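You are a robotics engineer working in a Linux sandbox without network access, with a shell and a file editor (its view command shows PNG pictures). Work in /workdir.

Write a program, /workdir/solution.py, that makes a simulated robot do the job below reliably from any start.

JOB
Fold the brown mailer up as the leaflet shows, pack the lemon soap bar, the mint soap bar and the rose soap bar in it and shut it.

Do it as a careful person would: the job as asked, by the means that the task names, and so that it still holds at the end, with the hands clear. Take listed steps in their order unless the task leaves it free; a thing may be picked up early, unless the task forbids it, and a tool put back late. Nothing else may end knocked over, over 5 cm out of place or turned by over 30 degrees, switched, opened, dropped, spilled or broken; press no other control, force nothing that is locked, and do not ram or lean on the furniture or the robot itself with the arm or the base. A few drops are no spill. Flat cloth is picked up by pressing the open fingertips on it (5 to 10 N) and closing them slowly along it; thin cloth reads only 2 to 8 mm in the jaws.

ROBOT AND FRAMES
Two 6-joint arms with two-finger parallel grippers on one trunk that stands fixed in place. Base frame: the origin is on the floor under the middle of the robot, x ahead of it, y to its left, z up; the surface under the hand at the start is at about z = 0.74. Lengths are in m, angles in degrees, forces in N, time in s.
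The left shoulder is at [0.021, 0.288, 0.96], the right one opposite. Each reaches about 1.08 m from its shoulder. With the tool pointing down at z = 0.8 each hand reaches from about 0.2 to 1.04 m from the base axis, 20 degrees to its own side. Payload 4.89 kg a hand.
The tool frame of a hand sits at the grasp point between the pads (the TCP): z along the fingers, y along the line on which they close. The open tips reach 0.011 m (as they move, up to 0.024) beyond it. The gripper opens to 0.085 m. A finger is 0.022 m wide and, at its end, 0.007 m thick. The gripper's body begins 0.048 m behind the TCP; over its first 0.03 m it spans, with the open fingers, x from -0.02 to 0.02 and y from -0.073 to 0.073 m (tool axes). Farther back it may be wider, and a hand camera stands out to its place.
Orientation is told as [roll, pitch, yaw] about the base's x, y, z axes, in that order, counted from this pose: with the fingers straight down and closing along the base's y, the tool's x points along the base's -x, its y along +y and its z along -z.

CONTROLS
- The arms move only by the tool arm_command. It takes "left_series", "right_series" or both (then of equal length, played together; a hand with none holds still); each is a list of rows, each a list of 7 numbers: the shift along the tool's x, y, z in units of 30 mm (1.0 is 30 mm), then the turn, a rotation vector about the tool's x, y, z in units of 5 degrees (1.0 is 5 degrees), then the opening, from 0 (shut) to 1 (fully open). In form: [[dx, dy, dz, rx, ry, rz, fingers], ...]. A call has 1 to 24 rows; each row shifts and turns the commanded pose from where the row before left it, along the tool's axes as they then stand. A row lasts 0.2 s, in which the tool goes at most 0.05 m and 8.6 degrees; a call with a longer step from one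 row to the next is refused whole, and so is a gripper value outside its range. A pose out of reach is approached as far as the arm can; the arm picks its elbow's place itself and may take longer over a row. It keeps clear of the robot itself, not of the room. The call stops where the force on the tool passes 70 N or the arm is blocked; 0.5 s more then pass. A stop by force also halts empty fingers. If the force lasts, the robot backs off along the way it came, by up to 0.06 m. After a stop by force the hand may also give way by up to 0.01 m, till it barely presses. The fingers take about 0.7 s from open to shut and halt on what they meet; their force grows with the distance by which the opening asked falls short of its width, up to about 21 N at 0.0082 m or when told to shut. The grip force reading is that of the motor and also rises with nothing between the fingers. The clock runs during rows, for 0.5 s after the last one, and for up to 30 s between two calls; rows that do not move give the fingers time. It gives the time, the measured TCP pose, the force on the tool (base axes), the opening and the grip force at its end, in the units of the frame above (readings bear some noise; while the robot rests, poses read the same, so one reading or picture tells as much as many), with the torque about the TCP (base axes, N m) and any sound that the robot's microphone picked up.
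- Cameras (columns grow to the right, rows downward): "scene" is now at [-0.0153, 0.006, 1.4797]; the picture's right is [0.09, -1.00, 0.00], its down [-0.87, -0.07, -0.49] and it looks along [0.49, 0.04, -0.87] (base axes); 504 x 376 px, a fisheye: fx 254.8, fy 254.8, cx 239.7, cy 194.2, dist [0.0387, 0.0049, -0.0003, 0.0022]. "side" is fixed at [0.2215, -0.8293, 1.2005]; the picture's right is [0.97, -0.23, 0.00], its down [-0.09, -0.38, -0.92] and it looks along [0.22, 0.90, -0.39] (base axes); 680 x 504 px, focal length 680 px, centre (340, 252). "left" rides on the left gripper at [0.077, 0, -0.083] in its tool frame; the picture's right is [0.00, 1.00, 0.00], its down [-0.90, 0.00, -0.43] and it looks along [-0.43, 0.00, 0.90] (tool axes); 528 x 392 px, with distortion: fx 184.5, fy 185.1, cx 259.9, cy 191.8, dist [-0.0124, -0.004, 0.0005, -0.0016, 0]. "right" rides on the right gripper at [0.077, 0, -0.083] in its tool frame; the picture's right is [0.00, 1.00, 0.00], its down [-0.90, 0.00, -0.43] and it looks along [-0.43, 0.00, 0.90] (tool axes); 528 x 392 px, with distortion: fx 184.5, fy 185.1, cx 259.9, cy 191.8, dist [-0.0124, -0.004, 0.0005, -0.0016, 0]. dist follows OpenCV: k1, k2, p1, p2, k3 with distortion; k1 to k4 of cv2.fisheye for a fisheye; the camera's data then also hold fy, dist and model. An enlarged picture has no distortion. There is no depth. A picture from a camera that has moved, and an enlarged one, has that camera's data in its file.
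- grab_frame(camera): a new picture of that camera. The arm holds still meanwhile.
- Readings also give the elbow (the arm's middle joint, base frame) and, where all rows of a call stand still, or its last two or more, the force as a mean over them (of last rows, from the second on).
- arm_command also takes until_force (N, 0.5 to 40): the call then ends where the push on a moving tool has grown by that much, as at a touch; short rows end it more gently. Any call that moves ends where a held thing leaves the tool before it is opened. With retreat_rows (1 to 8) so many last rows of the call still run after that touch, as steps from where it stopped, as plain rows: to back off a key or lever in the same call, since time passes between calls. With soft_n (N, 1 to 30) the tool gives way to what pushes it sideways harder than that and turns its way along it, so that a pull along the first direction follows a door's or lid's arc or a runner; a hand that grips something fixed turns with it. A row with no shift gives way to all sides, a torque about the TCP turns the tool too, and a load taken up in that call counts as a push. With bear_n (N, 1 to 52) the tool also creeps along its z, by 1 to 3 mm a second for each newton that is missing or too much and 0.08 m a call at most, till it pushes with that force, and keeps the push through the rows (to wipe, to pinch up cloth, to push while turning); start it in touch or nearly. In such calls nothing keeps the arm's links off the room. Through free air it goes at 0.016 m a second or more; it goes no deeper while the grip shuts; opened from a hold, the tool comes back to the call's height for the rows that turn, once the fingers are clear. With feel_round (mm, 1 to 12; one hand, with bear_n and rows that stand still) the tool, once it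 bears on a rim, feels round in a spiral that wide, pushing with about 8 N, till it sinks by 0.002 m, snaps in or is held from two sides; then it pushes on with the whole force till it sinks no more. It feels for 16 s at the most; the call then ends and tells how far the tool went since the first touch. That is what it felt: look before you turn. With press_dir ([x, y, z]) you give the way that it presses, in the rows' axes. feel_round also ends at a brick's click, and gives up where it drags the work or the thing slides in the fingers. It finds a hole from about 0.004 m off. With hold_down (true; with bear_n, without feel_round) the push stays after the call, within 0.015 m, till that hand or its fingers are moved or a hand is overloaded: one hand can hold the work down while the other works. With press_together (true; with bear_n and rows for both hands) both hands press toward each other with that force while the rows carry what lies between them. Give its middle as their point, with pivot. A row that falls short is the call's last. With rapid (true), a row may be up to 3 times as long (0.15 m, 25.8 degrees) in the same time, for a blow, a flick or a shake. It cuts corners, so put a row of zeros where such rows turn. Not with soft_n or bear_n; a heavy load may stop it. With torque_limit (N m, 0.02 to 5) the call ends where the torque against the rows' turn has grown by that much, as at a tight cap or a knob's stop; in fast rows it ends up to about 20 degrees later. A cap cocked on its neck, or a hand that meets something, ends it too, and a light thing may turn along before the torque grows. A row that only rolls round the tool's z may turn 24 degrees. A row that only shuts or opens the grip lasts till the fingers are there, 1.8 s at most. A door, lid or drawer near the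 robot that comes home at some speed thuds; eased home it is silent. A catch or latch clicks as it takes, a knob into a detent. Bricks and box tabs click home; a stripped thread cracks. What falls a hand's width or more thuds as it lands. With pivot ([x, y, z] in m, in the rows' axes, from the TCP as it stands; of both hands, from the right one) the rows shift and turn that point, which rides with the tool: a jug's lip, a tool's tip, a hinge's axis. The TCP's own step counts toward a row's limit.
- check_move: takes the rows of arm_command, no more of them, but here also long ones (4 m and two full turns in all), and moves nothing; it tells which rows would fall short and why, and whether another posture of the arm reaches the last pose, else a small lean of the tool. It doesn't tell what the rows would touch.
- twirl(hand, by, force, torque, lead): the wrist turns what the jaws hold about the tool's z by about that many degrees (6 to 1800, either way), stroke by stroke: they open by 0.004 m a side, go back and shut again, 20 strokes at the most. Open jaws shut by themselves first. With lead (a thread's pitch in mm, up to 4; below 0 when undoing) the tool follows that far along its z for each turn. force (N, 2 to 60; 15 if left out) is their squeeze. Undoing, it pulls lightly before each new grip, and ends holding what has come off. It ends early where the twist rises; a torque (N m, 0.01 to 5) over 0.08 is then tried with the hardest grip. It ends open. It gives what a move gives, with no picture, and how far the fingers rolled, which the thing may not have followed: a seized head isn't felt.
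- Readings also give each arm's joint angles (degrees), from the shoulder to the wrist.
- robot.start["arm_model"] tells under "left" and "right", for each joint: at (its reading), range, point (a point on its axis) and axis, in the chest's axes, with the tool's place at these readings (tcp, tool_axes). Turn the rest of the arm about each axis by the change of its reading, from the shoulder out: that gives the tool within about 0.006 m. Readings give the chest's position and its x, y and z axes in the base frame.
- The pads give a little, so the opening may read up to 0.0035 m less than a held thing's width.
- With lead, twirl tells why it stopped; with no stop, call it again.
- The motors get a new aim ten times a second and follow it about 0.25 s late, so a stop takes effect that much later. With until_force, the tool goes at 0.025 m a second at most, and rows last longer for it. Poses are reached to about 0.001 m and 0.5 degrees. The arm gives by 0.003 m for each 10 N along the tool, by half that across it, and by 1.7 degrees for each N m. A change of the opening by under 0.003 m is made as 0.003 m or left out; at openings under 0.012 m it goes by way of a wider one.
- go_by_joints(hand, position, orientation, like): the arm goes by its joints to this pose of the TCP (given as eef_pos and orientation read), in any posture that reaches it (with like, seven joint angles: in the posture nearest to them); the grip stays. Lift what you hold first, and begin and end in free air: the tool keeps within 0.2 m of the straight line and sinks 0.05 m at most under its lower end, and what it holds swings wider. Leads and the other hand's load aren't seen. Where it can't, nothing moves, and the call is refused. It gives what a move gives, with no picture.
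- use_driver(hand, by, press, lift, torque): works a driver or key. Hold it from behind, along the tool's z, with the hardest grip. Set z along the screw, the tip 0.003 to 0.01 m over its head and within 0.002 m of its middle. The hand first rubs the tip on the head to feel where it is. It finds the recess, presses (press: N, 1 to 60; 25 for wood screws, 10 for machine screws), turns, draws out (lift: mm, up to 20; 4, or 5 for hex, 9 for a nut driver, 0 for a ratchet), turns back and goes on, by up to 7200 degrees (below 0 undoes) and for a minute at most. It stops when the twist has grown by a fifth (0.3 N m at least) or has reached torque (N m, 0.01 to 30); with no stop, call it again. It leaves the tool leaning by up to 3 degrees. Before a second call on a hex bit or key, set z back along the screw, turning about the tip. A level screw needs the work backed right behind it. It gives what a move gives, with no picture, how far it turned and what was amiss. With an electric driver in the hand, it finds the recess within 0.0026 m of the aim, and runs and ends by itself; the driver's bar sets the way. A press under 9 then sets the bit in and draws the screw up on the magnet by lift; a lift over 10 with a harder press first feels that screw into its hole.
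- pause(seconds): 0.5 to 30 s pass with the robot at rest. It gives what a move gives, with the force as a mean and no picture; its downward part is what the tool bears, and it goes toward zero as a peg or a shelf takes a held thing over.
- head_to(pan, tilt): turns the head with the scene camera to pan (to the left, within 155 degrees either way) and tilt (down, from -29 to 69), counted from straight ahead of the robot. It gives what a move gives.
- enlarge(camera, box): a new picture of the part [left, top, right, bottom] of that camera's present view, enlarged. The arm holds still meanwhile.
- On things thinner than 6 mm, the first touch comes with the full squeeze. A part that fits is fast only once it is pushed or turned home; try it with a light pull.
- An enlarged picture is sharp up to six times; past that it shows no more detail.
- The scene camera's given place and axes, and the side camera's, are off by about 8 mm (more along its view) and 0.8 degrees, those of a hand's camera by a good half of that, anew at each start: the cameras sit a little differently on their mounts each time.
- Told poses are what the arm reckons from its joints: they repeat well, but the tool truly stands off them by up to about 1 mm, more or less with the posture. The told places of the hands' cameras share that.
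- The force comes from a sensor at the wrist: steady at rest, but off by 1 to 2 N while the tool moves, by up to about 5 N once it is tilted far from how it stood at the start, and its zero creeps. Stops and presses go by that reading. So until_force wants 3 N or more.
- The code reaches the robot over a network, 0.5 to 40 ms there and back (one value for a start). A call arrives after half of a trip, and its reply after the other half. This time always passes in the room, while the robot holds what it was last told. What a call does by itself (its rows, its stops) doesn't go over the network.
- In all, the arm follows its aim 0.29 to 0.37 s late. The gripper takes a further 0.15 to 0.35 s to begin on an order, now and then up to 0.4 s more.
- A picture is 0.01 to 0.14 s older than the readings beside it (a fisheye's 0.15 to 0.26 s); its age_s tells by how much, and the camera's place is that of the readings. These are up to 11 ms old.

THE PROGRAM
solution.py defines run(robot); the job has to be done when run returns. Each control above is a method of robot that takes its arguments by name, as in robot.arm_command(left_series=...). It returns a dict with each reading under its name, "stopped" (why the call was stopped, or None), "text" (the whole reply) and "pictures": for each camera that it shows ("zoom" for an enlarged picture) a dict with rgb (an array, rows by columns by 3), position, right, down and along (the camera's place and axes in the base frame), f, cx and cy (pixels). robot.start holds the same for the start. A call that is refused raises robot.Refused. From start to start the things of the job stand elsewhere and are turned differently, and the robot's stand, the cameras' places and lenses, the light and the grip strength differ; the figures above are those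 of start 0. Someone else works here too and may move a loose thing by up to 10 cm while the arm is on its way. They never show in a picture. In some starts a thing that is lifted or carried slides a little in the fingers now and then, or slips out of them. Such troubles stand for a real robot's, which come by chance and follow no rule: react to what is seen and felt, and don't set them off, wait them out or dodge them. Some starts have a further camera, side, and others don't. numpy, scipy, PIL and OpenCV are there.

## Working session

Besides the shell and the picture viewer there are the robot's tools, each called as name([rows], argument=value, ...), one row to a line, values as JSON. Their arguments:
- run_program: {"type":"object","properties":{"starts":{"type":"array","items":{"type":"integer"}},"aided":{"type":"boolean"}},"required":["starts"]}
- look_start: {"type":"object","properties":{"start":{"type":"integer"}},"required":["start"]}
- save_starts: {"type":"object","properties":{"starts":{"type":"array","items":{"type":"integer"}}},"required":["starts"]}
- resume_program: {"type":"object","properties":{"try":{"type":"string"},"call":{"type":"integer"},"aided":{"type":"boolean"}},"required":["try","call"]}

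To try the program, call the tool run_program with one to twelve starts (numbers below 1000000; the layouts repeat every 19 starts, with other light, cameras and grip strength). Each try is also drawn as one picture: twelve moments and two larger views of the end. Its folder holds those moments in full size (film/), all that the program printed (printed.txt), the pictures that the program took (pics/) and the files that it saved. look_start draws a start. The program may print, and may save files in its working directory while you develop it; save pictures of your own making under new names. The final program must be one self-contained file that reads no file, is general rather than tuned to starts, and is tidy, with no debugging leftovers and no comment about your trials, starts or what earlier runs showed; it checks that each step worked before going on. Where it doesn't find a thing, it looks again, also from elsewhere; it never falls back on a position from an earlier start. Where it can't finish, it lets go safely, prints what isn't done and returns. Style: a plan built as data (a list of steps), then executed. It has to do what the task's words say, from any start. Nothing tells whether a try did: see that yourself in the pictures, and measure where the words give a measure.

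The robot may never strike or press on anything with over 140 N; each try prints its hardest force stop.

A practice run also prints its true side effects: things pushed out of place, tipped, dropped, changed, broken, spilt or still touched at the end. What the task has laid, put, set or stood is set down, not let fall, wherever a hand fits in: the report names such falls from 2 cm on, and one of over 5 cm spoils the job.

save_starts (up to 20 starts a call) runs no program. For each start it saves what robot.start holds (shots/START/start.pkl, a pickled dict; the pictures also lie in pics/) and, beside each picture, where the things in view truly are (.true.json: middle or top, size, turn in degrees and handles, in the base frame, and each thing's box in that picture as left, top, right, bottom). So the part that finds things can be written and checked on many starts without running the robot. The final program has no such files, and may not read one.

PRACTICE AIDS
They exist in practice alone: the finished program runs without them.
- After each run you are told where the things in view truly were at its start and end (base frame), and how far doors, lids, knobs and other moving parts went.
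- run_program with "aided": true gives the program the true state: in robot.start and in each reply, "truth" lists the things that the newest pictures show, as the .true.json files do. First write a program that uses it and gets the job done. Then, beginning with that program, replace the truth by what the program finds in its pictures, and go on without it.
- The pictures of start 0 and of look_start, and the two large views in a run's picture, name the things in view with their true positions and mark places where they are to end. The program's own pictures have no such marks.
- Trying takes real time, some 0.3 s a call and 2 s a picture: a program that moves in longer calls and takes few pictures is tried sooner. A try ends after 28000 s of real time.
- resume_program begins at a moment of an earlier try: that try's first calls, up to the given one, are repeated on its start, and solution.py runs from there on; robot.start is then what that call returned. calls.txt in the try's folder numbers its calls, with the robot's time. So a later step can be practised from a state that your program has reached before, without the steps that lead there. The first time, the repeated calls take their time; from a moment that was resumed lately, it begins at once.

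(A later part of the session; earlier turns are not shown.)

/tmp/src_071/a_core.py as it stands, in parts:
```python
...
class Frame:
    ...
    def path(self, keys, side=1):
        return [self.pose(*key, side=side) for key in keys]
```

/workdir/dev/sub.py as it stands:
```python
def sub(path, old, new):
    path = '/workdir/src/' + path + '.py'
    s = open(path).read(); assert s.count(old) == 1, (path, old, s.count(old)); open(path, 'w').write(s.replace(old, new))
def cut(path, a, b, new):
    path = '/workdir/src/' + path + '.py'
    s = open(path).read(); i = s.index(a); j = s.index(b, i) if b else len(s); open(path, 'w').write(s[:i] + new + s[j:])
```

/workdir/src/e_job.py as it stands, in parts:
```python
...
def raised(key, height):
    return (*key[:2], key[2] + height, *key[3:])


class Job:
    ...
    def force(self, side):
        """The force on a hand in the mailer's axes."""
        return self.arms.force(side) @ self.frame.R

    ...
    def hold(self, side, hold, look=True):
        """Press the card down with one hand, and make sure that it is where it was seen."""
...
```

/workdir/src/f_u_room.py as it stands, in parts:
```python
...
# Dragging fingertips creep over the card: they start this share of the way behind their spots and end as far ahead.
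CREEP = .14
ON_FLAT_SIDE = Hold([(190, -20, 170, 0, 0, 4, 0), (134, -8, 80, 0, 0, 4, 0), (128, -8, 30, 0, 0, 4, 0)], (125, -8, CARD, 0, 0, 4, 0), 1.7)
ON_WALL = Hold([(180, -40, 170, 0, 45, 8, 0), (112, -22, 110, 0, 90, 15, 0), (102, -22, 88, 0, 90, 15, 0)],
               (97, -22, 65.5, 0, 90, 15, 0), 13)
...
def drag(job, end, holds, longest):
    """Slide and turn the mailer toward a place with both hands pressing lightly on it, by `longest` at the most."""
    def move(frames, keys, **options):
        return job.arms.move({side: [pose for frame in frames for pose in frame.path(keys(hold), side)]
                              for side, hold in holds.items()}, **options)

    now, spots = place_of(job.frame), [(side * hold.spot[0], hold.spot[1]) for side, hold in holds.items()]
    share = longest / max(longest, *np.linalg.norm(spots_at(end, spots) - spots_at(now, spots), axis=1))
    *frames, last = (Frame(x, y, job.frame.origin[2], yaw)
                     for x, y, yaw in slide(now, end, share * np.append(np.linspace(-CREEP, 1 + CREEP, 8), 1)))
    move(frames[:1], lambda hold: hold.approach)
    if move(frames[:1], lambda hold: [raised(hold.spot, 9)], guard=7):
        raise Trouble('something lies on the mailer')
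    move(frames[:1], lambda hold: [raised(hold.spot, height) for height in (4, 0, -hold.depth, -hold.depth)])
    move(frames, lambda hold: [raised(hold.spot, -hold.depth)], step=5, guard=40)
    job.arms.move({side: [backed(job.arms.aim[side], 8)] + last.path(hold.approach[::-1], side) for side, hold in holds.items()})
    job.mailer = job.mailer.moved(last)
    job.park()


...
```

run_program(starts=[81,96,108,110,113,98,97,100], aided=true)

```text
start 81: the program ran to its end; ended at 743 s after 333 calls; force stops 0; side effects: none; picture: runs/078_start81/film.png
truly, at the start (base frame, m): brown mailer middle [0.362, 0.02, 0.741], turned -64.0 degrees; lemon soap bar middle [0.55, 0.266, 0.748], turned 154.0 degrees; brown mailer inside top [0.365, 0.021, 0.743], turned -64.0 degrees; mint soap bar middle [0.448, -0.294, 0.748], turned 42.0 degrees; rose soap bar middle [0.656, -0.163, 0.748], turned 132.0 degrees; filter housing middle [0.565, -0.403, 0.789], turned -90.0 degrees; silt cartridge middle [0.56, -0.485, 0.783], turned -90.0 degrees; blue button middle [0.52, 0.33, 0.747], turned -90.0 degrees; soap parcel leaflet middle [0.756, 0.124, 0.873], turned -95.0 degrees; red button middle [0.52, 0.388, 0.747], turned -90.0 degrees; filter housing middle [0.475, -0.403, 0.789], turned -90.0 degrees; red ringed valve middle [0.45, 0.33, 0.774], turned -90.0 degrees; blue ringed valve middle [0.45, 0.388, 0.774], turned -90.0 degrees; mineral cartridge middle [0.48, -0.485, 0.783], turned -90.0 degrees; brown mailer tuck flap middle [0.58, 0.125, 0.741], turned to -0.0 degrees (shut 90.0, open 0.0); brown mailer left lid wing middle [0.464, 0.186, 0.741], turned to 0.0 degrees (shut 90.0, open 0.0)
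truly, at the end (base frame, m): brown mailer middle [0.351, 0.002, 0.741], turned -87.0 degrees; lemon soap bar middle [0.352, 0.059, 0.751], turned 88.0 degrees; brown mailer inside top [0.355, 0.002, 0.743], turned -87.0 degrees; mint soap bar middle [0.357, -0.052, 0.751], turned 97.0 degrees; rose soap bar middle [0.353, 0.003, 0.751], turned 93.0 degrees; filter housing middle [0.385, -0.403, 0.789], turned -90.0 degrees; filter housing middle [0.475, -0.403, 0.789], turned -90.0 degrees; red ringed valve middle [0.45, 0.33, 0.774], turned -90.0 degrees; blue ringed valve middle [0.45, 0.388, 0.774], turned -90.0 degrees; spout ring middle [0.367, 0.355, 0.746], turned -90.0 degrees; filter housing middle [0.565, -0.403, 0.789], turned -90.0 degrees; blue button middle [0.52, 0.33, 0.747], turned -90.0 degrees; carbon cartridge middle [0.4, -0.485, 0.783], turned -90.0 degrees; valve collar middle [0.355, 0.435, 0.754], turned -90.0 degrees; red button middle [0.52, 0.388, 0.747], turned -90.0 degrees; mineral cartridge middle [0.48, -0.485, 0.783], turned -90.0 degrees
truly, parts that move: brown mailer tuck flap turns from 90 (shut) to 0 (open) degrees: -0 at the start, -49.5 to 117.9 on the way, 89.7 at the end; brown mailer left lid wing turns from 90 (shut) to 0 (open) degrees: 0 at the start, 0 to 146 on the way, 89 at the end; brown mailer back wall turns from 90 (shut) to 0 (open) degrees: -0 at the start, -0.1 to 147.6 on the way, 91.1 at the end; brown mailer lid turns from 90 (shut) to 0 (open) degrees: -0 at the start, -11.5 to 89.9 on the way, 89.9 at the end; brown mailer left back ear turns from 90 (shut) to 0 (open) degrees: 0 at the start, -27.6 to 156.5 on the way, 89.5 at the end; brown mailer right back ear turns from 90 (shut) to 0 (open) degrees: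 0 at the start, -27.6 to 157.6 on the way, 90 at the end; brown mailer left outer wall turns from 90 (shut) to 0 (open) degrees: -0 at the start, -0 to 90.5 on the way, 89.6 at the end; brown mailer right lid wing turns from 90 (shut) to 0 (open) degrees: 0 at the start, 0 to 147.5 on the way, 89 at the end

start 96: the program ran to its end; ended at 744 s after 335 calls; force stops 0; side effects: none; picture: runs/078_start96/film.png
truly, at the start (base frame, m): brown mailer middle [0.311, -0.013, 0.741], turned -103.0 degrees; lemon soap bar middle [0.591, 0.251, 0.748], turned 127.0 degrees; brown mailer inside top [0.315, -0.014, 0.743], turned -103.0 degrees; mint soap bar middle [0.36, -0.231, 0.748], turned 160.0 degrees; rose soap bar middle [0.688, -0.286, 0.748], turned -93.0 degrees; filter housing middle [0.565, -0.453, 0.789], turned -90.0 degrees; filter housing middle [0.475, -0.453, 0.789], turned -90.0 degrees; filter housing middle [0.385, -0.453, 0.789], turned -90.0 degrees; silt cartridge middle [0.56, -0.535, 0.783], turned -90.0 degrees; mineral cartridge middle [0.48, -0.535, 0.783], turned -90.0 degrees; brown mailer left lid wing middle [0.495, 0.053, 0.741], turned to 0.0 degrees (shut 90.0, open 0.0); blue button middle [0.52, 0.28, 0.747], turned -90.0 degrees; red ringed valve middle [0.45, 0.28, 0.774], turned -90.0 degrees; brown mailer left back ear middle [0.416, 0.079, 0.741], turned to 0.0 degrees (shut 90.0, open 0.0); carbon cartridge middle [0.4, -0.535, 0.783], turned -90.0 degrees; red button middle [0.52, 0.338, 0.747], turned -90.0 degrees
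truly, at the end (base frame, m): brown mailer middle [0.379, 0.052, 0.741], turned -105.0 degrees; lemon soap bar middle [0.397, 0.103, 0.751], turned 72.0 degrees; brown mailer inside top [0.383, 0.051, 0.743], turned -105.0 degrees; mint soap bar middle [0.37, 0.0, 0.751], turned 79.0 degrees; rose soap bar middle [0.382, 0.052, 0.751], turned -104.0 degrees; blue ringed valve middle [0.45, 0.338, 0.774], turned -90.0 degrees; red ringed valve middle [0.45, 0.28, 0.774], turned -90.0 degrees; filter housing middle [0.385, -0.453, 0.789], turned -90.0 degrees; filter housing middle [0.475, -0.453, 0.789], turned -90.0 degrees; spout ring middle [0.367, 0.305, 0.746], turned -90.0 degrees; valve collar middle [0.355, 0.385, 0.754], turned -90.0 degrees; red button middle [0.52, 0.338, 0.747], turned -90.0 degrees; brown mailer left wall top middle [0.402, 0.139, 0.804], turned to 91.7 degrees (shut 90.0, open 0.0); blue button middle [0.52, 0.28, 0.747], turned -90.0 degrees; valve collar middle [0.355, 0.46, 0.754], turned -90.0 degrees; filter housing middle [0.565, -0.453, 0.789], turned -90.0 degrees
truly, parts that move: brown mailer left lid wing turns from 90 (shut) to 0 (open) degrees: 0 at the start, 0 to 147.8 on the way, 89 at the end; brown mailer left back ear turns from 90 (shut) to 0 (open) degrees: 0 at the start, -26.1 to 160.7 on the way, 89.5 at the end; brown mailer left inner wall turns from 90 (shut) to 0 (open) degrees: -0 at the start, -0 to 139.5 on the way, 87.6 at the end; brown mailer back wall turns from 90 (shut) to 0 (open) degrees: -0 at the start, -0 to 147.1 on the way, 91.2 at the end; brown mailer right back ear turns from 90 (shut) to 0 (open) degrees: 0 at the start, -11.6 to 158.6 on the way, 89.5 at the end; brown mailer lid turns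 from 90 (shut) to 0 (open) degrees: -0 at the start, -11.4 to 91 on the way, 91 at the end; brown mailer right outer wall turns from 90 (shut) to 0 (open) degrees: -0 at the start, -0 to 90.5 on the way, 89.6 at the end; brown mailer front wall turns from 90 (shut) to 0 (open) degrees: 0 at the start, 0 to 152 on the way, 89.2 at the end

start 108: the program ran to its end; ended at 857 s after 387 calls; force stops 0; side effects: none; picture: runs/078_start108/film.png
truly, at the start (base frame, m): brown mailer middle [0.41, 0.016, 0.741], turned 26.0 degrees; lemon soap bar middle [0.557, 0.284, 0.748], turned 140.0 degrees; brown mailer inside top [0.408, 0.019, 0.743], turned 26.0 degrees; mint soap bar middle [0.576, -0.168, 0.748], turned 154.0 degrees; rose soap bar middle [0.377, -0.225, 0.748], turned -70.0 degrees; filter housing middle [0.565, -0.353, 0.789], turned -90.0 degrees; soap parcel leaflet middle [0.738, 0.105, 0.873], turned -85.0 degrees; filter housing middle [0.475, -0.353, 0.789], turned -90.0 degrees; blue button middle [0.52, 0.38, 0.747], turned -90.0 degrees; red button middle [0.52, 0.438, 0.747], turned -90.0 degrees; silt cartridge middle [0.56, -0.435, 0.783], turned -90.0 degrees; filter housing middle [0.385, -0.353, 0.789], turned -90.0 degrees; mineral cartridge middle [0.48, -0.435, 0.783], turned -90.0 degrees; red ringed valve middle [0.45, 0.38, 0.774], turned -90.0 degrees; blue ringed valve middle [0.45, 0.438, 0.774], turned -90.0 degrees; mixer tap leaflet middle [0.734, 0.63, 0.873], turned -90.0 degrees
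truly, at the end (base frame, m): brown mailer middle [0.349, 0.033, 0.741], turned -92.0 degrees; lemon soap bar middle [0.357, 0.085, 0.751], turned 84.0 degrees; brown mailer inside top [0.353, 0.033, 0.743], turned -92.0 degrees; mint soap bar middle [0.351, -0.019, 0.751], turned 91.0 degrees; rose soap bar middle [0.353, 0.033, 0.751], turned -92.0 degrees; filter housing middle [0.385, -0.353, 0.789], turned -90.0 degrees; filter housing middle [0.475, -0.353, 0.789], turned -90.0 degrees; red ringed valve middle [0.45, 0.38, 0.774], turned -90.0 degrees; carbon cartridge middle [0.4, -0.435, 0.783], turned -90.0 degrees; mineral cartridge middle [0.48, -0.435, 0.783], turned -90.0 degrees; filter housing middle [0.565, -0.353, 0.789], turned -90.0 degrees; blue ringed valve middle [0.45, 0.438, 0.774], turned -90.0 degrees; spout ring middle [0.367, 0.405, 0.746], turned -90.0 degrees; blue button middle [0.52, 0.38, 0.747], turned -90.0 degrees; silt cartridge middle [0.56, -0.435, 0.783], turned -90.0 degrees; brown mailer left wall top middle [0.352, 0.123, 0.804], turned to 91.8 degrees (shut 90.0, open 0.0)
truly, parts that move: brown mailer right lid wing turns from 90 (shut) to 0 (open) degrees: 0 at the start, -0.1 to 147.1 on the way, 89 at the end; brown mailer back wall turns from 90 (shut) to 0 (open) degrees: -0 at the start, -0 to 147.3 on the way, 91 at the end; brown mailer left back ear turns from 90 (shut) to 0 (open) degrees: 0 at the start, -26.5 to 160.1 on the way, 89.5 at the end; brown mailer lid turns from 90 (shut) to 0 (open) degrees: -0 at the start, -11 to 91.1 on the way, 91.1 at the end; brown mailer left outer wall turns from 90 (shut) to 0 (open) degrees: -0 at the start, -0.1 to 90.5 on the way, 89.6 at the end; brown mailer right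 back ear turns from 90 (shut) to 0 (open) degrees: 0 at the start, -26.5 to 159.7 on the way, 89.7 at the end; brown mailer front wall turns from 90 (shut) to 0 (open) degrees: 0 at the start, 0 to 151.1 on the way, 89.4 at the end; brown mailer right outer wall turns from 90 (shut) to 0 (open) degrees: -0 at the start, -0 to 90.5 on the way, 89.6 at the end

start 110: the program ran to its end; ended at 833 s after 375 calls; force stops 0; side effects: none; picture: runs/078_start110/film.png
truly, at the start (base frame, m): brown mailer middle [0.302, 0.054, 0.741], turned -85.0 degrees; lemon soap bar middle [0.514, 0.285, 0.748], turned -178.0 degrees; brown mailer inside top [0.306, 0.054, 0.743], turned -85.0 degrees; mint soap bar middle [0.478, -0.156, 0.748], turned 76.0 degrees; rose soap bar middle [0.574, -0.08, 0.748], turned -113.0 degrees; filter housing middle [0.565, -0.353, 0.789], turned -90.0 degrees; filter housing middle [0.475, -0.353, 0.789], turned -90.0 degrees; silt cartridge middle [0.56, -0.435, 0.783], turned -90.0 degrees; brown mailer right lid wing middle [0.474, -0.038, 0.741], turned to 0.0 degrees (shut 90.0, open 0.0); soap parcel leaflet middle [0.737, 0.064, 0.873], turned -92.0 degrees; filter housing middle [0.385, -0.353, 0.789], turned -90.0 degrees; mineral cartridge middle [0.48, -0.435, 0.783], turned -90.0 degrees; blue button middle [0.52, 0.38, 0.747], turned -90.0 degrees; brown mailer right back ear middle [0.392, -0.052, 0.741], turned to 0.0 degrees (shut 90.0, open 0.0); red ringed valve middle [0.45, 0.38, 0.774], turned -90.0 degrees; brown mailer tuck flap middle [0.543, 0.073, 0.741], turned to -0.0 degrees (shut 90.0, open 0.0)
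truly, at the end (base frame, m): brown mailer middle [0.345, 0.014, 0.741], turned -89.0 degrees; lemon soap bar middle [0.35, 0.065, 0.751], turned 87.0 degrees; brown mailer inside top [0.349, 0.014, 0.743], turned -89.0 degrees; mint soap bar middle [0.348, -0.04, 0.751], turned 91.0 degrees; rose soap bar middle [0.348, 0.013, 0.751], turned -89.0 degrees; filter housing middle [0.385, -0.353, 0.789], turned -90.0 degrees; filter housing middle [0.475, -0.353, 0.789], turned -90.0 degrees; red ringed valve middle [0.45, 0.38, 0.774], turned -90.0 degrees; carbon cartridge middle [0.4, -0.435, 0.783], turned -90.0 degrees; mineral cartridge middle [0.48, -0.435, 0.783], turned -90.0 degrees; filter housing middle [0.565, -0.353, 0.789], turned -90.0 degrees; blue ringed valve middle [0.45, 0.438, 0.774], turned -90.0 degrees; spout ring middle [0.367, 0.405, 0.746], turned -90.0 degrees; blue button middle [0.52, 0.38, 0.747], turned -90.0 degrees; silt cartridge middle [0.56, -0.435, 0.783], turned -90.0 degrees; red button middle [0.52, 0.438, 0.747], turned -90.0 degrees
truly, parts that move: brown mailer right lid wing turns from 90 (shut) to 0 (open) degrees: 0 at the start, 0 to 145.6 on the way, 89 at the end; brown mailer right back ear turns from 90 (shut) to 0 (open) degrees: 0 at the start, -26.8 to 158 on the way, 90 at the end; brown mailer tuck flap turns from 90 (shut) to 0 (open) degrees: -0 at the start, -50.5 to 118.1 on the way, 88.9 at the end; brown mailer back wall turns from 90 (shut) to 0 (open) degrees: -0 at the start, -0 to 147.4 on the way, 91.2 at the end; brown mailer lid turns from 90 (shut) to 0 (open) degrees: -0 at the start, -10.8 to 90.7 on the way, 90.7 at the end; brown mailer left back ear turns from 90 (shut) to 0 (open) degrees: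 0 at the start, -26.8 to 160 on the way, 89.5 at the end; brown mailer right outer wall turns from 90 (shut) to 0 (open) degrees: -0 at the start, -0.1 to 90.4 on the way, 89.6 at the end; brown mailer front wall turns from 90 (shut) to 0 (open) degrees: 0 at the start, 0 to 151.8 on the way, 89.2 at the end
Trouble while trying to make room round the blank: the fingers do not get round the rose bar

start 113: the program ran to its end; ended at 903 s after 418 calls; force stops 0; side effects: none; picture: runs/078_start113/film.png
truly, at the start (base frame, m): brown mailer middle [0.337, 0.144, 0.741], turned -112.0 degrees; lemon soap bar middle [0.556, 0.312, 0.748], turned -155.0 degrees; brown mailer inside top [0.341, 0.143, 0.743], turned -112.0 degrees; mint soap bar middle [0.525, -0.083, 0.748], turned 61.0 degrees; rose soap bar middle [0.339, -0.131, 0.748], turned -61.0 degrees; red ringed valve middle [0.45, 0.38, 0.774], turned -90.0 degrees; blue button middle [0.52, 0.38, 0.747], turned -90.0 degrees; blue ringed valve middle [0.45, 0.438, 0.774], turned -90.0 degrees; red button middle [0.52, 0.438, 0.747], turned -90.0 degrees; filter housing middle [0.565, -0.353, 0.789], turned -90.0 degrees; brown mailer left inner wall middle [0.411, 0.323, 0.741], turned to -0.0 degrees (shut 90.0, open 0.0); brown mailer left wall top middle [0.398, 0.292, 0.741], turned to -0.0 degrees (shut 90.0, open 0.0); brown mailer left back ear middle [0.455, 0.217, 0.741], turned to 0.0 degrees (shut 90.0, open 0.0); brown mailer left lid wing middle [0.529, 0.179, 0.741], turned to 0.0 degrees (shut 90.0, open 0.0); brown mailer left outer wall middle [0.385, 0.26, 0.741], turned to -0.0 degrees (shut 90.0, open 0.0); spout ring middle [0.367, 0.405, 0.746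], turned -90.0 degrees
truly, at the end (base frame, m): brown mailer middle [0.355, 0.061, 0.741], turned -102.0 degrees; lemon soap bar middle [0.37, 0.113, 0.751], turned 74.0 degrees; brown mailer inside top [0.359, 0.06, 0.743], turned -102.0 degrees; mint soap bar middle [0.348, 0.008, 0.751], turned 83.0 degrees; rose soap bar middle [0.357, 0.062, 0.751], turned -101.0 degrees; filter housing middle [0.385, -0.353, 0.789], turned -90.0 degrees; filter housing middle [0.475, -0.353, 0.789], turned -90.0 degrees; red ringed valve middle [0.45, 0.38, 0.774], turned -90.0 degrees; carbon cartridge middle [0.4, -0.435, 0.783], turned -90.0 degrees; mineral cartridge middle [0.48, -0.435, 0.783], turned -90.0 degrees; filter housing middle [0.565, -0.353, 0.789], turned -90.0 degrees; blue ringed valve middle [0.45, 0.438, 0.774], turned -90.0 degrees; brown mailer left wall top middle [0.373, 0.149, 0.804], turned to 91.2 degrees (shut 90.0, open 0.0); spout ring middle [0.367, 0.405, 0.746], turned -90.0 degrees; blue button middle [0.52, 0.38, 0.747], turned -90.0 degrees; silt cartridge middle [0.56, -0.435, 0.783], turned -90.0 degrees
truly, parts that move: brown mailer left inner wall turns from 90 (shut) to 0 (open) degrees: -0 at the start, -0 to 139.7 on the way, 88.2 at the end; brown mailer left wall top turns from 90 (shut) to 0 (open) degrees: -0 at the start, -0 to 93.5 on the way, 91.2 at the end; brown mailer left back ear turns from 90 (shut) to 0 (open) degrees: 0 at the start, -25.6 to 157.8 on the way, 89.5 at the end; brown mailer left lid wing turns from 90 (shut) to 0 (open) degrees: 0 at the start, 0 to 146.7 on the way, 89 at the end; brown mailer left outer wall turns from 90 (shut) to 0 (open) degrees: -0 at the start, -0 to 90.5 on the way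, 89.6 at the end; brown mailer back wall turns from 90 (shut) to 0 (open) degrees: -0 at the start, -0.1 to 147 on the way, 91 at the end; brown mailer lid turns from 90 (shut) to 0 (open) degrees: -0 at the start, -11.2 to 91.3 on the way, 91.3 at the end; brown mailer right back ear turns from 90 (shut) to 0 (open) degrees: 0 at the start, -25.6 to 157.2 on the way, 89.5 at the end

start 98: the program ran to its end; ended at 740 s after 337 calls; force stops 0; side effects: none; picture: runs/078_start98/film.png
truly, at the start (base frame, m): brown mailer middle [0.451, -0.13, 0.741], turned -90.0 degrees; lemon soap bar middle [0.67, 0.091, 0.748], turned -22.0 degrees; brown mailer inside top [0.455, -0.13, 0.743], turned -90.0 degrees; mint soap bar middle [0.567, -0.361, 0.748], turned -87.0 degrees; rose soap bar middle [0.735, -0.271, 0.748], turned 158.0 degrees; filter housing middle [0.575, -0.453, 0.789], turned -90.0 degrees; filter housing middle [0.485, -0.453, 0.789], turned -90.0 degrees; carbon cartridge middle [0.5, -0.535, 0.783], turned -90.0 degrees; mineral cartridge middle [0.58, -0.535, 0.783], turned -90.0 degrees; filter housing middle [0.665, -0.453, 0.789], turned -90.0 degrees; silt cartridge middle [0.66, -0.535, 0.783], turned -90.0 degrees; red ringed valve middle [0.55, 0.28, 0.774], turned -90.0 degrees; blue button middle [0.62, 0.28, 0.747], turned -90.0 degrees; brown mailer left lid wing middle [0.614, -0.024, 0.741], turned to 0.0 degrees (shut 90.0, open 0.0); brown mailer right inner wall middle [0.452, -0.324, 0.741], turned to -0.0 degrees (shut 90.0, open 0.0); brown mailer left back ear middle [0.532, -0.017, 0.741], turned to 0.0 degrees (shut 90.0, open 0.0)
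truly, at the end (base frame, m): brown mailer middle [0.449, -0.095, 0.741], turned -85.0 degrees; lemon soap bar middle [0.449, -0.041, 0.751], turned -88.0 degrees; brown mailer inside top [0.453, -0.095, 0.743], turned -85.0 degrees; mint soap bar middle [0.459, -0.149, 0.751], turned -82.0 degrees; rose soap bar middle [0.453, -0.095, 0.751], turned 95.0 degrees; brown mailer right wall top middle [0.458, -0.185, 0.804], turned to 92.8 degrees (shut 90.0, open 0.0); valve collar middle [0.455, 0.385, 0.754], turned -90.0 degrees; filter housing middle [0.485, -0.453, 0.789], turned -90.0 degrees; spout ring middle [0.467, 0.305, 0.746], turned -90.0 degrees; brown mailer right front ear middle [0.429, -0.187, 0.772], turned to 89.4 degrees (shut 90.0, open 0.0); brown mailer right outer wall middle [0.458, -0.188, 0.773], turned to 89.6 degrees (shut 90.0, open 0.0); brown mailer right lid wing middle [0.458, -0.177, 0.78], turned to 89.0 degrees (shut 90.0, open 0.0); brown mailer right inner wall middle [0.457, -0.181, 0.774], turned to 86.5 degrees (shut 90.0, open 0.0); blue ringed valve middle [0.55, 0.338, 0.774], turned -90.0 degrees; red ringed valve middle [0.55, 0.28, 0.774], turned -90.0 degrees; brown mailer right back ear middle [0.486, -0.182, 0.771], turned to 89.5 degrees (shut 90.0, open 0.0)
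truly, parts that move: brown mailer left lid wing turns from 90 (shut) to 0 (open) degrees: 0 at the start, 0 to 146.4 on the way, 89 at the end; brown mailer right inner wall turns from 90 (shut) to 0 (open) degrees: -0 at the start, -0 to 140.5 on the way, 86.5 at the end; brown mailer left back ear turns from 90 (shut) to 0 (open) degrees: 0 at the start, -26.2 to 160 on the way, 89.5 at the end; brown mailer right wall top turns from 90 (shut) to 0 (open) degrees: -0 at the start, -0 to 94.6 on the way, 92.8 at the end; brown mailer right outer wall turns from 90 (shut) to 0 (open) degrees: -0 at the start, -0 to 90.5 on the way, 89.6 at the end; brown mailer right front ear turns from 90 (shut) to 0 (open) degrees: -0 at the start, -50 to 151.9 on the way, 89.4 at the end; brown mailer right back ear turns from 90 (shut) to 0 (open) degrees: 0 at the start, -26.2 to 158.3 on the way, 89.5 at the end; brown mailer back wall turns from 90 (shut) to 0 (open) degrees: -0 at the start, -0 to 147.2 on the way, 91 at the end

start 97: the program ran to its end; ended at 776 s after 343 calls; force stops 0; side effects: none; picture: runs/078_start97/film.png
truly, at the start (base frame, m): brown mailer middle [0.354, -0.003, 0.741], turned -71.0 degrees; lemon soap bar middle [0.534, 0.222, 0.748], turned 70.0 degrees; brown mailer inside top [0.358, -0.001, 0.743], turned -71.0 degrees; mint soap bar middle [0.685, -0.244, 0.748], turned -63.0 degrees; rose soap bar middle [0.548, -0.201, 0.748], turned -34.0 degrees; soap parcel leaflet middle [0.753, 0.05, 0.873], turned -88.0 degrees; blue button middle [0.52, 0.28, 0.747], turned -90.0 degrees; brown mailer tuck flap middle [0.583, 0.076, 0.741], turned to -0.0 degrees (shut 90.0, open 0.0); brown mailer left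 lid wing middle [0.475, 0.15, 0.741], turned to 0.0 degrees (shut 90.0, open 0.0); filter housing middle [0.565, -0.453, 0.789], turned -90.0 degrees; red ringed valve middle [0.45, 0.28, 0.774], turned -90.0 degrees; filter housing middle [0.475, -0.453, 0.789], turned -90.0 degrees; red button middle [0.52, 0.338, 0.747], turned -90.0 degrees; brown mailer lid middle [0.509, 0.051, 0.741], turned to -0.0 degrees (shut 90.0, open 0.0); blue ringed valve middle [0.45, 0.338, 0.774], turned -90.0 degrees; filter housing middle [0.385, -0.453, 0.789], turned -90.0 degrees
truly, at the end (base frame, m): brown mailer middle [0.343, 0.004, 0.741], turned -88.0 degrees; lemon soap bar middle [0.346, 0.059, 0.751], turned -91.0 degrees; brown mailer inside top [0.347, 0.005, 0.743], turned -88.0 degrees; mint soap bar middle [0.351, -0.049, 0.751], turned -84.0 degrees; rose soap bar middle [0.346, 0.005, 0.751], turned -88.0 degrees; blue ringed valve middle [0.45, 0.338, 0.774], turned -90.0 degrees; red ringed valve middle [0.45, 0.28, 0.774], turned -90.0 degrees; filter housing middle [0.385, -0.453, 0.789], turned -90.0 degrees; filter housing middle [0.475, -0.453, 0.789], turned -90.0 degrees; spout ring middle [0.367, 0.305, 0.746], turned -90.0 degrees; valve collar middle [0.355, 0.385, 0.754], turned -90.0 degrees; red button middle [0.52, 0.338, 0.747], turned -90.0 degrees; blue button middle [0.52, 0.28, 0.747], turned -90.0 degrees; filter housing middle [0.565, -0.453, 0.789], turned -90.0 degrees; valve collar middle [0.355, 0.46, 0.754], turned -90.0 degrees; carbon cartridge middle [0.4, -0.535, 0.783], turned -90.0 degrees
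truly, parts that move: brown mailer tuck flap turns from 90 (shut) to 0 (open) degrees: -0 at the start, -51.1 to 121.1 on the way, 90.6 at the end; brown mailer left lid wing turns from 90 (shut) to 0 (open) degrees: 0 at the start, 0 to 147.5 on the way, 89 at the end; brown mailer lid turns from 90 (shut) to 0 (open) degrees: -0 at the start, -12 to 89.1 on the way, 89 at the end; brown mailer right inner wall turns from 90 (shut) to 0 (open) degrees: -0 at the start, -0 to 139.9 on the way, 89.7 at the end; brown mailer back wall turns from 90 (shut) to 0 (open) degrees: -0 at the start, -0 to 147.2 on the way, 91 at the end; brown mailer right back ear turns from 90 (shut) to 0 (open) degrees: 0 at the start, -26.3 to 160.3 on the way, 90 at the end; brown mailer right outer wall turns from 90 (shut) to 0 (open) degrees: -0 at the start, -0 to 90.5 on the way, 89.6 at the end; brown mailer left back ear turns from 90 (shut) to 0 (open) degrees: 0 at the start, -26.3 to 160.4 on the way, 89.5 at the end

start 100: the program ran to its end; ended at 753 s after 352 calls; force stops 0; side effects: none; picture: runs/078_start100/film.png
truly, at the start (base frame, m): brown mailer middle [0.362, 0.02, 0.741], turned -64.0 degrees; lemon soap bar middle [0.55, 0.266, 0.748], turned 154.0 degrees; brown mailer inside top [0.365, 0.021, 0.743], turned -64.0 degrees; mint soap bar middle [0.448, -0.294, 0.748], turned 42.0 degrees; rose soap bar middle [0.656, -0.163, 0.748], turned 132.0 degrees; soap parcel leaflet middle [0.756, 0.124, 0.873], turned -95.0 degrees; filter housing middle [0.565, -0.403, 0.789], turned -90.0 degrees; brown mailer tuck flap middle [0.58, 0.125, 0.741], turned to -0.0 degrees (shut 90.0, open 0.0); filter housing middle [0.475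, -0.403, 0.789], turned -90.0 degrees; brown mailer left lid wing middle [0.464, 0.186, 0.741], turned to 0.0 degrees (shut 90.0, open 0.0); brown mailer lid middle [0.51, 0.091, 0.741], turned to -0.0 degrees (shut 90.0, open 0.0); blue button middle [0.52, 0.33, 0.747], turned -90.0 degrees; brown mailer right inner wall middle [0.446, -0.155, 0.741], turned to -0.0 degrees (shut 90.0, open 0.0); red ringed valve middle [0.45, 0.33, 0.774], turned -90.0 degrees; filter housing middle [0.385, -0.403, 0.789], turned -90.0 degrees; brown mailer right wall top middle [0.431, -0.124, 0.741], turned to -0.0 degrees (shut 90.0, open 0.0)
truly, at the end (base frame, m): brown mailer middle [0.348, 0.015, 0.741], turned -87.0 degrees; lemon soap bar middle [0.35, 0.071, 0.751], turned 90.0 degrees; brown mailer inside top [0.352, 0.015, 0.743], turned -87.0 degrees; mint soap bar middle [0.356, -0.037, 0.751], turned 97.0 degrees; rose soap bar middle [0.35, 0.017, 0.751], turned 93.0 degrees; filter housing middle [0.385, -0.403, 0.789], turned -90.0 degrees; filter housing middle [0.475, -0.403, 0.789], turned -90.0 degrees; red ringed valve middle [0.45, 0.33, 0.774], turned -90.0 degrees; blue ringed valve middle [0.45, 0.388, 0.774], turned -90.0 degrees; spout ring middle [0.367, 0.355, 0.746], turned -90.0 degrees; filter housing middle [0.565, -0.403, 0.789], turned -90.0 degrees; blue button middle [0.52, 0.33, 0.747], turned -90.0 degrees; carbon cartridge middle [0.4, -0.485, 0.783], turned -90.0 degrees; valve collar middle [0.355, 0.435, 0.754], turned -90.0 degrees; red button middle [0.52, 0.388, 0.747], turned -90.0 degrees; mineral cartridge middle [0.48, -0.485, 0.783], turned -90.0 degrees
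truly, parts that move: brown mailer tuck flap turns from 90 (shut) to 0 (open) degrees: -0 at the start, -50.4 to 119.2 on the way, 88.5 at the end; brown mailer left lid wing turns from 90 (shut) to 0 (open) degrees: 0 at the start, 0 to 147.5 on the way, 89 at the end; brown mailer lid turns from 90 (shut) to 0 (open) degrees: -0 at the start, -11.4 to 91.1 on the way, 91.1 at the end; brown mailer right inner wall turns from 90 (shut) to 0 (open) degrees: -0 at the start, -0 to 140.1 on the way, 86.7 at the end; brown mailer right wall top turns from 90 (shut) to 0 (open) degrees: -0 at the start, -0.6 to 94.7 on the way, 92.6 at the end; brown mailer back wall turns from 90 (shut) to 0 (open) degrees: -0 at the start, -0 to 147.2 on the way, 91.1 at the end; brown mailer right back ear turns from 90 (shut) to 0 (open) degrees: 0 at the start, -26.2 to 160.5 on the way, 90 at the end; brown mailer left back ear turns from 90 (shut) to 0 (open) degrees: 0 at the start, -26.2 to 160.4 on the way, 89.5 at the end
```

```bash
cd /workdir && dev/s
```

```text
##### runs/078_start100
1   next [340.  10. -90.] cost now 330970 z 739.4 edge 194
1   next None cost now 532 z 739.4 edge 194
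18 ALL BW=91 FW=91 L=91 LBE=90 LFE=91 LIW=91 LLW=89 LOW=90 LWT=90 RBE=90 RFE=91 RIW=86 RLW=87 ROW=90 RWT=93 TF=89
18 END 753.3
  worst err [1.6, 0.4] share 0.72 fmax (60.0, '10') clicks 2 gauges 88 76 88 87 97 87 97 89 90 90 88 88 37 90
##### runs/078_start108
1   next [409.4  -6.3  -4. ] cost now 5142 z 740.2 edge 198
1   next [393.5  21.  -29.8] cost now 18817 z 740.2 edge 198
1   next [362.5  20.4 -60.9] cost now 562389 z 740.2 edge 198
1   next [355.2  49.3 -72.3] cost now 665356 z 740.2 edge 198
1   next [340.  30. -95.] cost now 357346 z 740.2 edge 198
1   next None cost now 726 z 740.2 edge 198
1   next None cost now 586 z 740.2 edge 198
18 ALL BW=89 FW=90 L=91 LBE=90 LFE=90 LIW=86 LLW=88 LOW=90 LWT=92 RBE=90 RFE=90 RIW=88 RLW=89 ROW=90 RWT=92 TF=89
18 END 856.8
  worst err [2.1, 0.5] share 0.75 fmax (41.0, '2') clicks 2 gauges 88 76 88 87 97 87 97 89 90 90 88 88 37 90
##### runs/078_start110
1   next [340.  10. -90.] cost now 281038 z 739.8 edge 198
1 !! Trouble while trying to make room round the blank: the fingers do not get round the rose bar
1   next [340.  10. -90.] cost now 282021 z 739.8 edge 198
1   next [340.  10. -90.] cost now 281426 z 739.8 edge 198
1   next None cost now 909 z 739.8 edge 198
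18 ALL BW=91 FW=91 L=91 LBE=90 LFE=91 LIW=94 LLW=88 LOW=90 LWT=86 RBE=90 RFE=91 RIW=88 RLW=89 ROW=90 RWT=93 TF=89
18 END 833.3
  worst err [1.2, 0.6] share 0.75 fmax (37.0, '2') clicks 2 gauges 88 76 88 87 97 87 97 89 90 90 88 88 37 90
##### runs/078_start113
1   next [ 350.   50. -100.] cost now 148885 z 740.5 edge 198
1   next [ 350.   50. -100.] cost now 148850 z 740.5 edge 198
1   next [ 350.   50. -100.] cost now 150765 z 740.5 edge 198
1   next [ 350.   50. -100.] cost now 6372 z 740.5 edge 198
1   next [ 350.   50. -100.] cost now 9911 z 740.5 edge 198
1   next [ 350.   50. -100.] cost now 9600 z 740.5 edge 198
1   next [ 350.   50. -100.] cost now 8821 z 740.5 edge 198
1   next [ 350.   50. -100.] cost now 7632 z 740.5 edge 198
1   next [ 350.   50. -100.] cost now 4032 z 740.5 edge 198
1   next None cost now 219 z 740.5 edge 198
18 ALL BW=91 FW=89 L=91 LBE=90 LFE=91 LIW=88 LLW=89 LOW=90 LWT=93 RBE=90 RFE=91 RIW=89 RLW=87 ROW=90 RWT=92 TF=88
18 END 902.5
  worst err [1.6, 0.7] share 0.76 fmax (41.0, '2') clicks 2 gauges 88 76 88 87 97 87 97 89 90 90 88 88 37 90
##### runs/078_start81
1   next [340.   0. -90.] cost now 329202 z 740.0 edge 194
1   next None cost now 327 z 740.0 edge 194
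18 ALL BW=89 FW=91 L=90 LBE=90 LFE=90 LIW=90 LLW=89 LOW=90 LWT=90 RBE=90 RFE=90 RIW=86 RLW=89 ROW=90 RWT=92 TF=90
18 END 742.6
  worst err [1.8, 0.7] share 0.73 fmax (43.0, '11') clicks 2 gauges 82 76 88 87 97 87 97 89 90 90 88 88 37 90
##### runs/078_start96
1   next [ 370.   50. -105.] cost now 236103 z 740.0 edge 198
1   next None cost now 337 z 740.0 edge 198
11  207 l -243.0,-12.1,3.6 F -1,0,-0 | MOVED blue ringed valve [452. 339. 775.]
18 ALL BW=91 FW=90 L=91 LBE=90 LFE=90 LIW=86 LLW=87 LOW=90 LWT=92 RBE=90 RFE=91 RIW=90 RLW=89 ROW=90 RWT=91 TF=89
18 END 744.2
  worst err [1.4, 0.4] share 0.75 fmax (42.0, '11') clicks 2 gauges 88 76 88 87 97 87 97 89 90 90 88 88 37 90
##### runs/078_start97
1   next [340.   0. -90.] cost now 100913 z 740.3 edge 198
1   next [340.   0. -90.] cost now 2735 z 740.3 edge 198
1   next None cost now 246 z 740.3 edge 198
18 ALL BW=89 FW=91 L=89 LBE=90 LFE=90 LIW=87 LLW=88 LOW=90 LWT=91 RBE=90 RFE=89 RIW=90 RLW=89 ROW=90 RWT=91 TF=91
18 END 775.6
  worst err [1.4, 0.4] share 0.77 fmax (40.0, '10') clicks 2 gauges 88 76 88 87 97 87 97 89 90 90 88 88 37 90
##### runs/078_start98
1   next [440. -90. -85.] cost now 6188 z 740.0 edge 294
1   next None cost now 11 z 740.0 edge 294
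18 ALL BW=89 FW=90 L=91 LBE=90 LFE=91 LIW=88 LLW=87 LOW=90 LWT=90 RBE=90 RFE=91 RIW=86 RLW=88 ROW=90 RWT=94 TF=89
18 END 739.9
  worst err [1.3, 0.4] share 0.77 fmax (56.0, '10') clicks 2 gauges 82 76 88 87 97 87 97 89 90 90 88 88 37 90
```

```bash
cd /workdir && awk '/^== 1 /,/^== 2 /' runs/078_start113/log.txt | grep -v '  bar ' | cut -c1-190
```

```text
== 1 make room round the blank (call 33, 45 s)
  next [ 350.   50. -100.] cost now 148885 z 740.5 edge 198
  carry 1 (42.0, -10) yaw -120 [[136, 260, 36, -120], [162, 323, 36, -120]] tight 1 0.0s
 34 r 135.3,249.3,79.3 F -0,0,0 w58.9 | 
  carry 1 (42.0, -10) yaw -120 [[138, 261, 36, -120], [162, 323, 36, -120]] tight 0 0.0s
 37 r 137.7,254.6,53.0 F -0,1,1 w58.9 | 
 38 r 139.0,262.3,8.9 F 0,0,2 w58.9 | 
 39 r 138.5,262.6,9.7 F 1,0,1 w42.2 | 
 40 r 163.3,324.1,37.5 F 1,-0,0 w42.2 | mint(163,322,37/-7)
 41 r 163.1,324.3,26.5 F 1,0,0 w42.2 | mint(163,322,26/-7)
 42 r 162.9,324.0,7.8 F 1,-0,1 w42.2 | mint(163,322,8/-7)
  fit 45 share 0.98 at [ 337.2  144.3 -112.6] err [ 0.2 -0.3  0.1]  0.1s
  next [ 350.   50. -100.] cost now 148850 z 740.5 edge 198
  carry 1 (42.0, -10) yaw -60 [[250, 105, 36, -60], [273, 205, 36, -60]] tight 0 0.0s
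 48 r 260.7,97.8,79.8 F 0,0,0 w58.9 | 
  carry 1 (42.0, -10) yaw -60 [[253, 107, 36, -60], [273, 205, 36, -60]] tight 0 0.0s
 51 r 259.8,102.9,53.2 F 1,0,0 w58.9 | 
 52 r 253.9,107.3,8.1 F 0,0,0 w58.9 | 
 53 r 253.6,107.9,10.0 F 0,-1,-0 w42.2 | rose(253,107,10/53)
 54 r 274.7,205.7,38.0 F 0,-1,0 w42.2 | rose(275,205,38/53)
 55 r 274.7,205.9,27.1 F 1,-0,-0 w42.2 | rose(274,206,27/53)
 56 r 275.0,205.4,7.6 F 0,-0,-0 w42.2 | rose(275,205,8/53)
  fit 59 share 0.96 at [ 337.   144.5 -112.6] err [0.3 0.  0.1]  0.1s
  next [ 350.   50. -100.] cost now 150765 z 740.5 edge 198
 62 r 114.4,-10.1,38.4 F 0,1,-0 l -113.8,163.0,37.7 F -0,0,1 | 
 63 r 114.0,-9.7,13.1 F 1,0,-0 l -113.8,163.3,11.6 F -0,0,1 | 
 64 r 113.8,-9.9,2.8 F 1,0,3 l -113.6,163.0,2.8 F -0,-1,6 | 
 66 r 211.2,82.0,2.8 F -1,-2,3 l -53.3,188.4,2.8 F -0,0,6 | M54.6,30.7/5.4
 68 r 355.6,137.5,210.4 F 1,-1,-1 l -274.4,21.4,209.6 F 0,1,1 | M-27.0,-10.4/-6.5
  fit 69 share 0.97 at [ 344.6   82.6 -107.3] err [ 0.4 -0.4  0.3]  0.1s
  next [ 350.   50. -100.] cost now 6372 z 740.5 edge 198
 72 r 121.1,-5.1,39.7 F 1,1,0 l -109.0,166.1,37.6 F -0,1,-0 | M0.3,-0.3/0.2
 73 r 121.3,-4.7,13.5 F 0,0,0 l -108.9,166.2,11.6 F -0,0,0 | 
 74 r 121.1,-4.4,3.3 F 0,-0,0 l -108.9,166.3,2.7 F 0,-1,5 | 
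 75 r 157.4,34.4,3.3 F -0,-1,0 l -98.0,165.8,2.9 F -2,1,5 | M6.2,-1.8/-0.3
 77 r 352.8,133.0,210.3 F -1,-0,-0 l -278.2,22.6,209.7 F 0,-0,0 | M-25.3,-13.5/-7.4
  fit 78 share 0.98 at [ 340.9   77.2 -107.8] err [-0.1  0.2  0.4]  0.1s
  next [ 350.   50. -100.] cost now 9911 z 740.5 edge 198
 81 r 121.7,-5.3,39.3 F 0,0,0 l -108.2,165.5,38.0 F -0,0,0 | M0.1,-0.2/0.2
 82 r 122.0,-5.3,14.0 F -0,0,-0 l -108.2,165.7,11.6 F -0,1,0 | 
 83 r 121.7,-5.3,2.8 F 0,0,0 l -108.1,165.6,2.8 F -1,-1,5 | 
 84 r 149.7,38.7,3.7 F -0,-1,0 l -106.2,166.9,2.8 F -2,0,4 | M1.1,0.1/0.4
 86 r 352.7,133.9,211.1 F 0,0,0 l -278.5,22.3,210.2 F -0,0,0 | M-24.2,-13.5/-7.3
  fit 87 share 0.98 at [ 340.5   76.4 -107.6] err [0.1 0.5 0.3]  0.1s
  next [ 350.   50. -100.] cost now 9600 z 740.5 edge 198
 90 r 121.8,-5.2,40.2 F 0,0,0 l -108.6,164.9,37.8 F -0,-0,0 | M0.2,0.2/0.1
 91 r 121.7,-5.0,14.0 F 0,0,0 l -108.6,165.2,12.3 F 0,-0,1 | 
 92 r 121.6,-4.9,3.1 F 0,1,-0 l -108.3,165.4,2.7 F -0,-0,4 | 
 93 r 148.6,37.8,3.0 F 1,-1,1 l -106.8,167.4,2.8 F -0,0,4 | 
 95 r 352.4,134.1,210.8 F 0,-0,-0 l -278.6,22.3,210.4 F -0,1,0 | M-24.3,-13.3/-7.4
  fit 96 share 0.98 at [ 341.2   76.2 -107.6] err [-0.  -0.1  0.1]  0.1s
  next [ 350.   50. -100.] cost now 8821 z 740.5 edge 198
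 99 r 121.6,-5.4,39.9 F 1,0,0 l -108.2,165.8,38.2 F -0,1,0 | M0.3,-0.1/0.2
 100 r 121.5,-4.9,14.3 F 0,-0,-0 l -108.2,165.9,12.4 F 0,0,0 | 
 101 r 121.3,-5.2,3.0 F 1,0,1 l -108.4,165.7,2.7 F -0,0,3 | 
 102 r 149.4,36.6,3.1 F 1,-0,-0 l -106.5,166.6,2.9 F -1,-0,4 | M1.5,0.6/0.5
 104 r 352.0,133.8,210.4 F 1,0,-0 l -277.4,22.4,210.8 F -0,0,0 | M-22.8,-13.2/-7.1
  fit 105 share 0.98 at [ 341.5   74.9 -107.2] err [ 0.3 -0.5  0.1]  0.1s
  next [ 350.   50. -100.] cost now 7632 z 740.5 edge 198
 108 r 122.0,-4.6,40.0 F -0,-0,-0 l -108.7,165.5,38.1 F -0,1,1 | M0.4,-0.2/0.2
 109 r 121.9,-4.4,14.0 F 1,-0,-0 l -107.8,165.1,12.2 F -0,0,1 | 
 110 r 121.5,-4.5,2.8 F 0,1,0 l -107.9,165.1,2.8 F -0,-1,4 | 
 111 r 147.4,35.1,2.9 F -1,-1,2 l -106.6,166.6,2.8 F -1,1,3 | M3.5,2.5/1.2
 113 r 352.5,133.4,210.3 F 0,0,-0 l -278.0,21.6,210.5 F 0,1,0 | M-19.2,-10.5/-5.9
  fit 114 share 0.98 at [ 342.8   70.9 -106.2] err [0.1 0.2 0.3]  0.1s
  next [ 350.   50. -100.] cost now 4032 z 740.5 edge 198
 117 r 122.8,-4.2,39.5 F -0,-0,0 l -108.1,165.1,38.1 F -1,1,1 | M0.2,-0.0/0.1
 118 r 122.4,-3.6,13.7 F 1,1,-0 l -108.5,165.5,12.3 F 0,1,0 | 
 119 r 122.4,-3.9,2.9 F 1,1,1 l -108.6,165.5,2.8 F -1,-1,5 | 
 120 r 144.8,29.5,3.1 F -0,-1,3 l -108.3,166.2,2.8 F -0,1,4 | M10.2,7.8/3.8
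 122 r 352.3,132.9,210.2 F 1,0,-0 l -278.0,21.9,210.4 F -1,1,-0 | M-8.3,-4.6/-2.5
  fit 123 share 0.97 at [ 347.3   58.6 -102.4] err [-0.3 -0.4 -0. ]  0.1s
  next None cost now 219 z 740.5 edge 198
 126 r 354.4,152.2,210.1 F 1,-0,-0 l -270.8,14.7,210.4 F -1,1,0 | M-0.3,-0.4/-0.0
== 2 fold the front wall up (call 126, 224 s)
```

```bash
cd /workdir && python3 - <<'E'
import sys; sys.path.insert(0,'dev')
from sub import *
sub('f_u_room', """    move(frames, lambda hold: [raised(hold.spot, -hold.depth)], step=5, guard=40)
""", """    holds = {side: hold._replace(depth=hold.depth + max(0, DRAG_PRESS - job.force(side)[2]) / ARM_STIFFNESS) for side, hold in holds.items()}
    move(frames, lambda hold: [raised(hold.spot, -hold.depth)], step=5, guard=40)
""")
sub('f_u_room', """CREEP = .14
""", """CREEP = .14
DRAG_PRESS, ARM_STIFFNESS = 6.5, 3.3
""")
E
dev/build last=2
```

```text
(no output)
```

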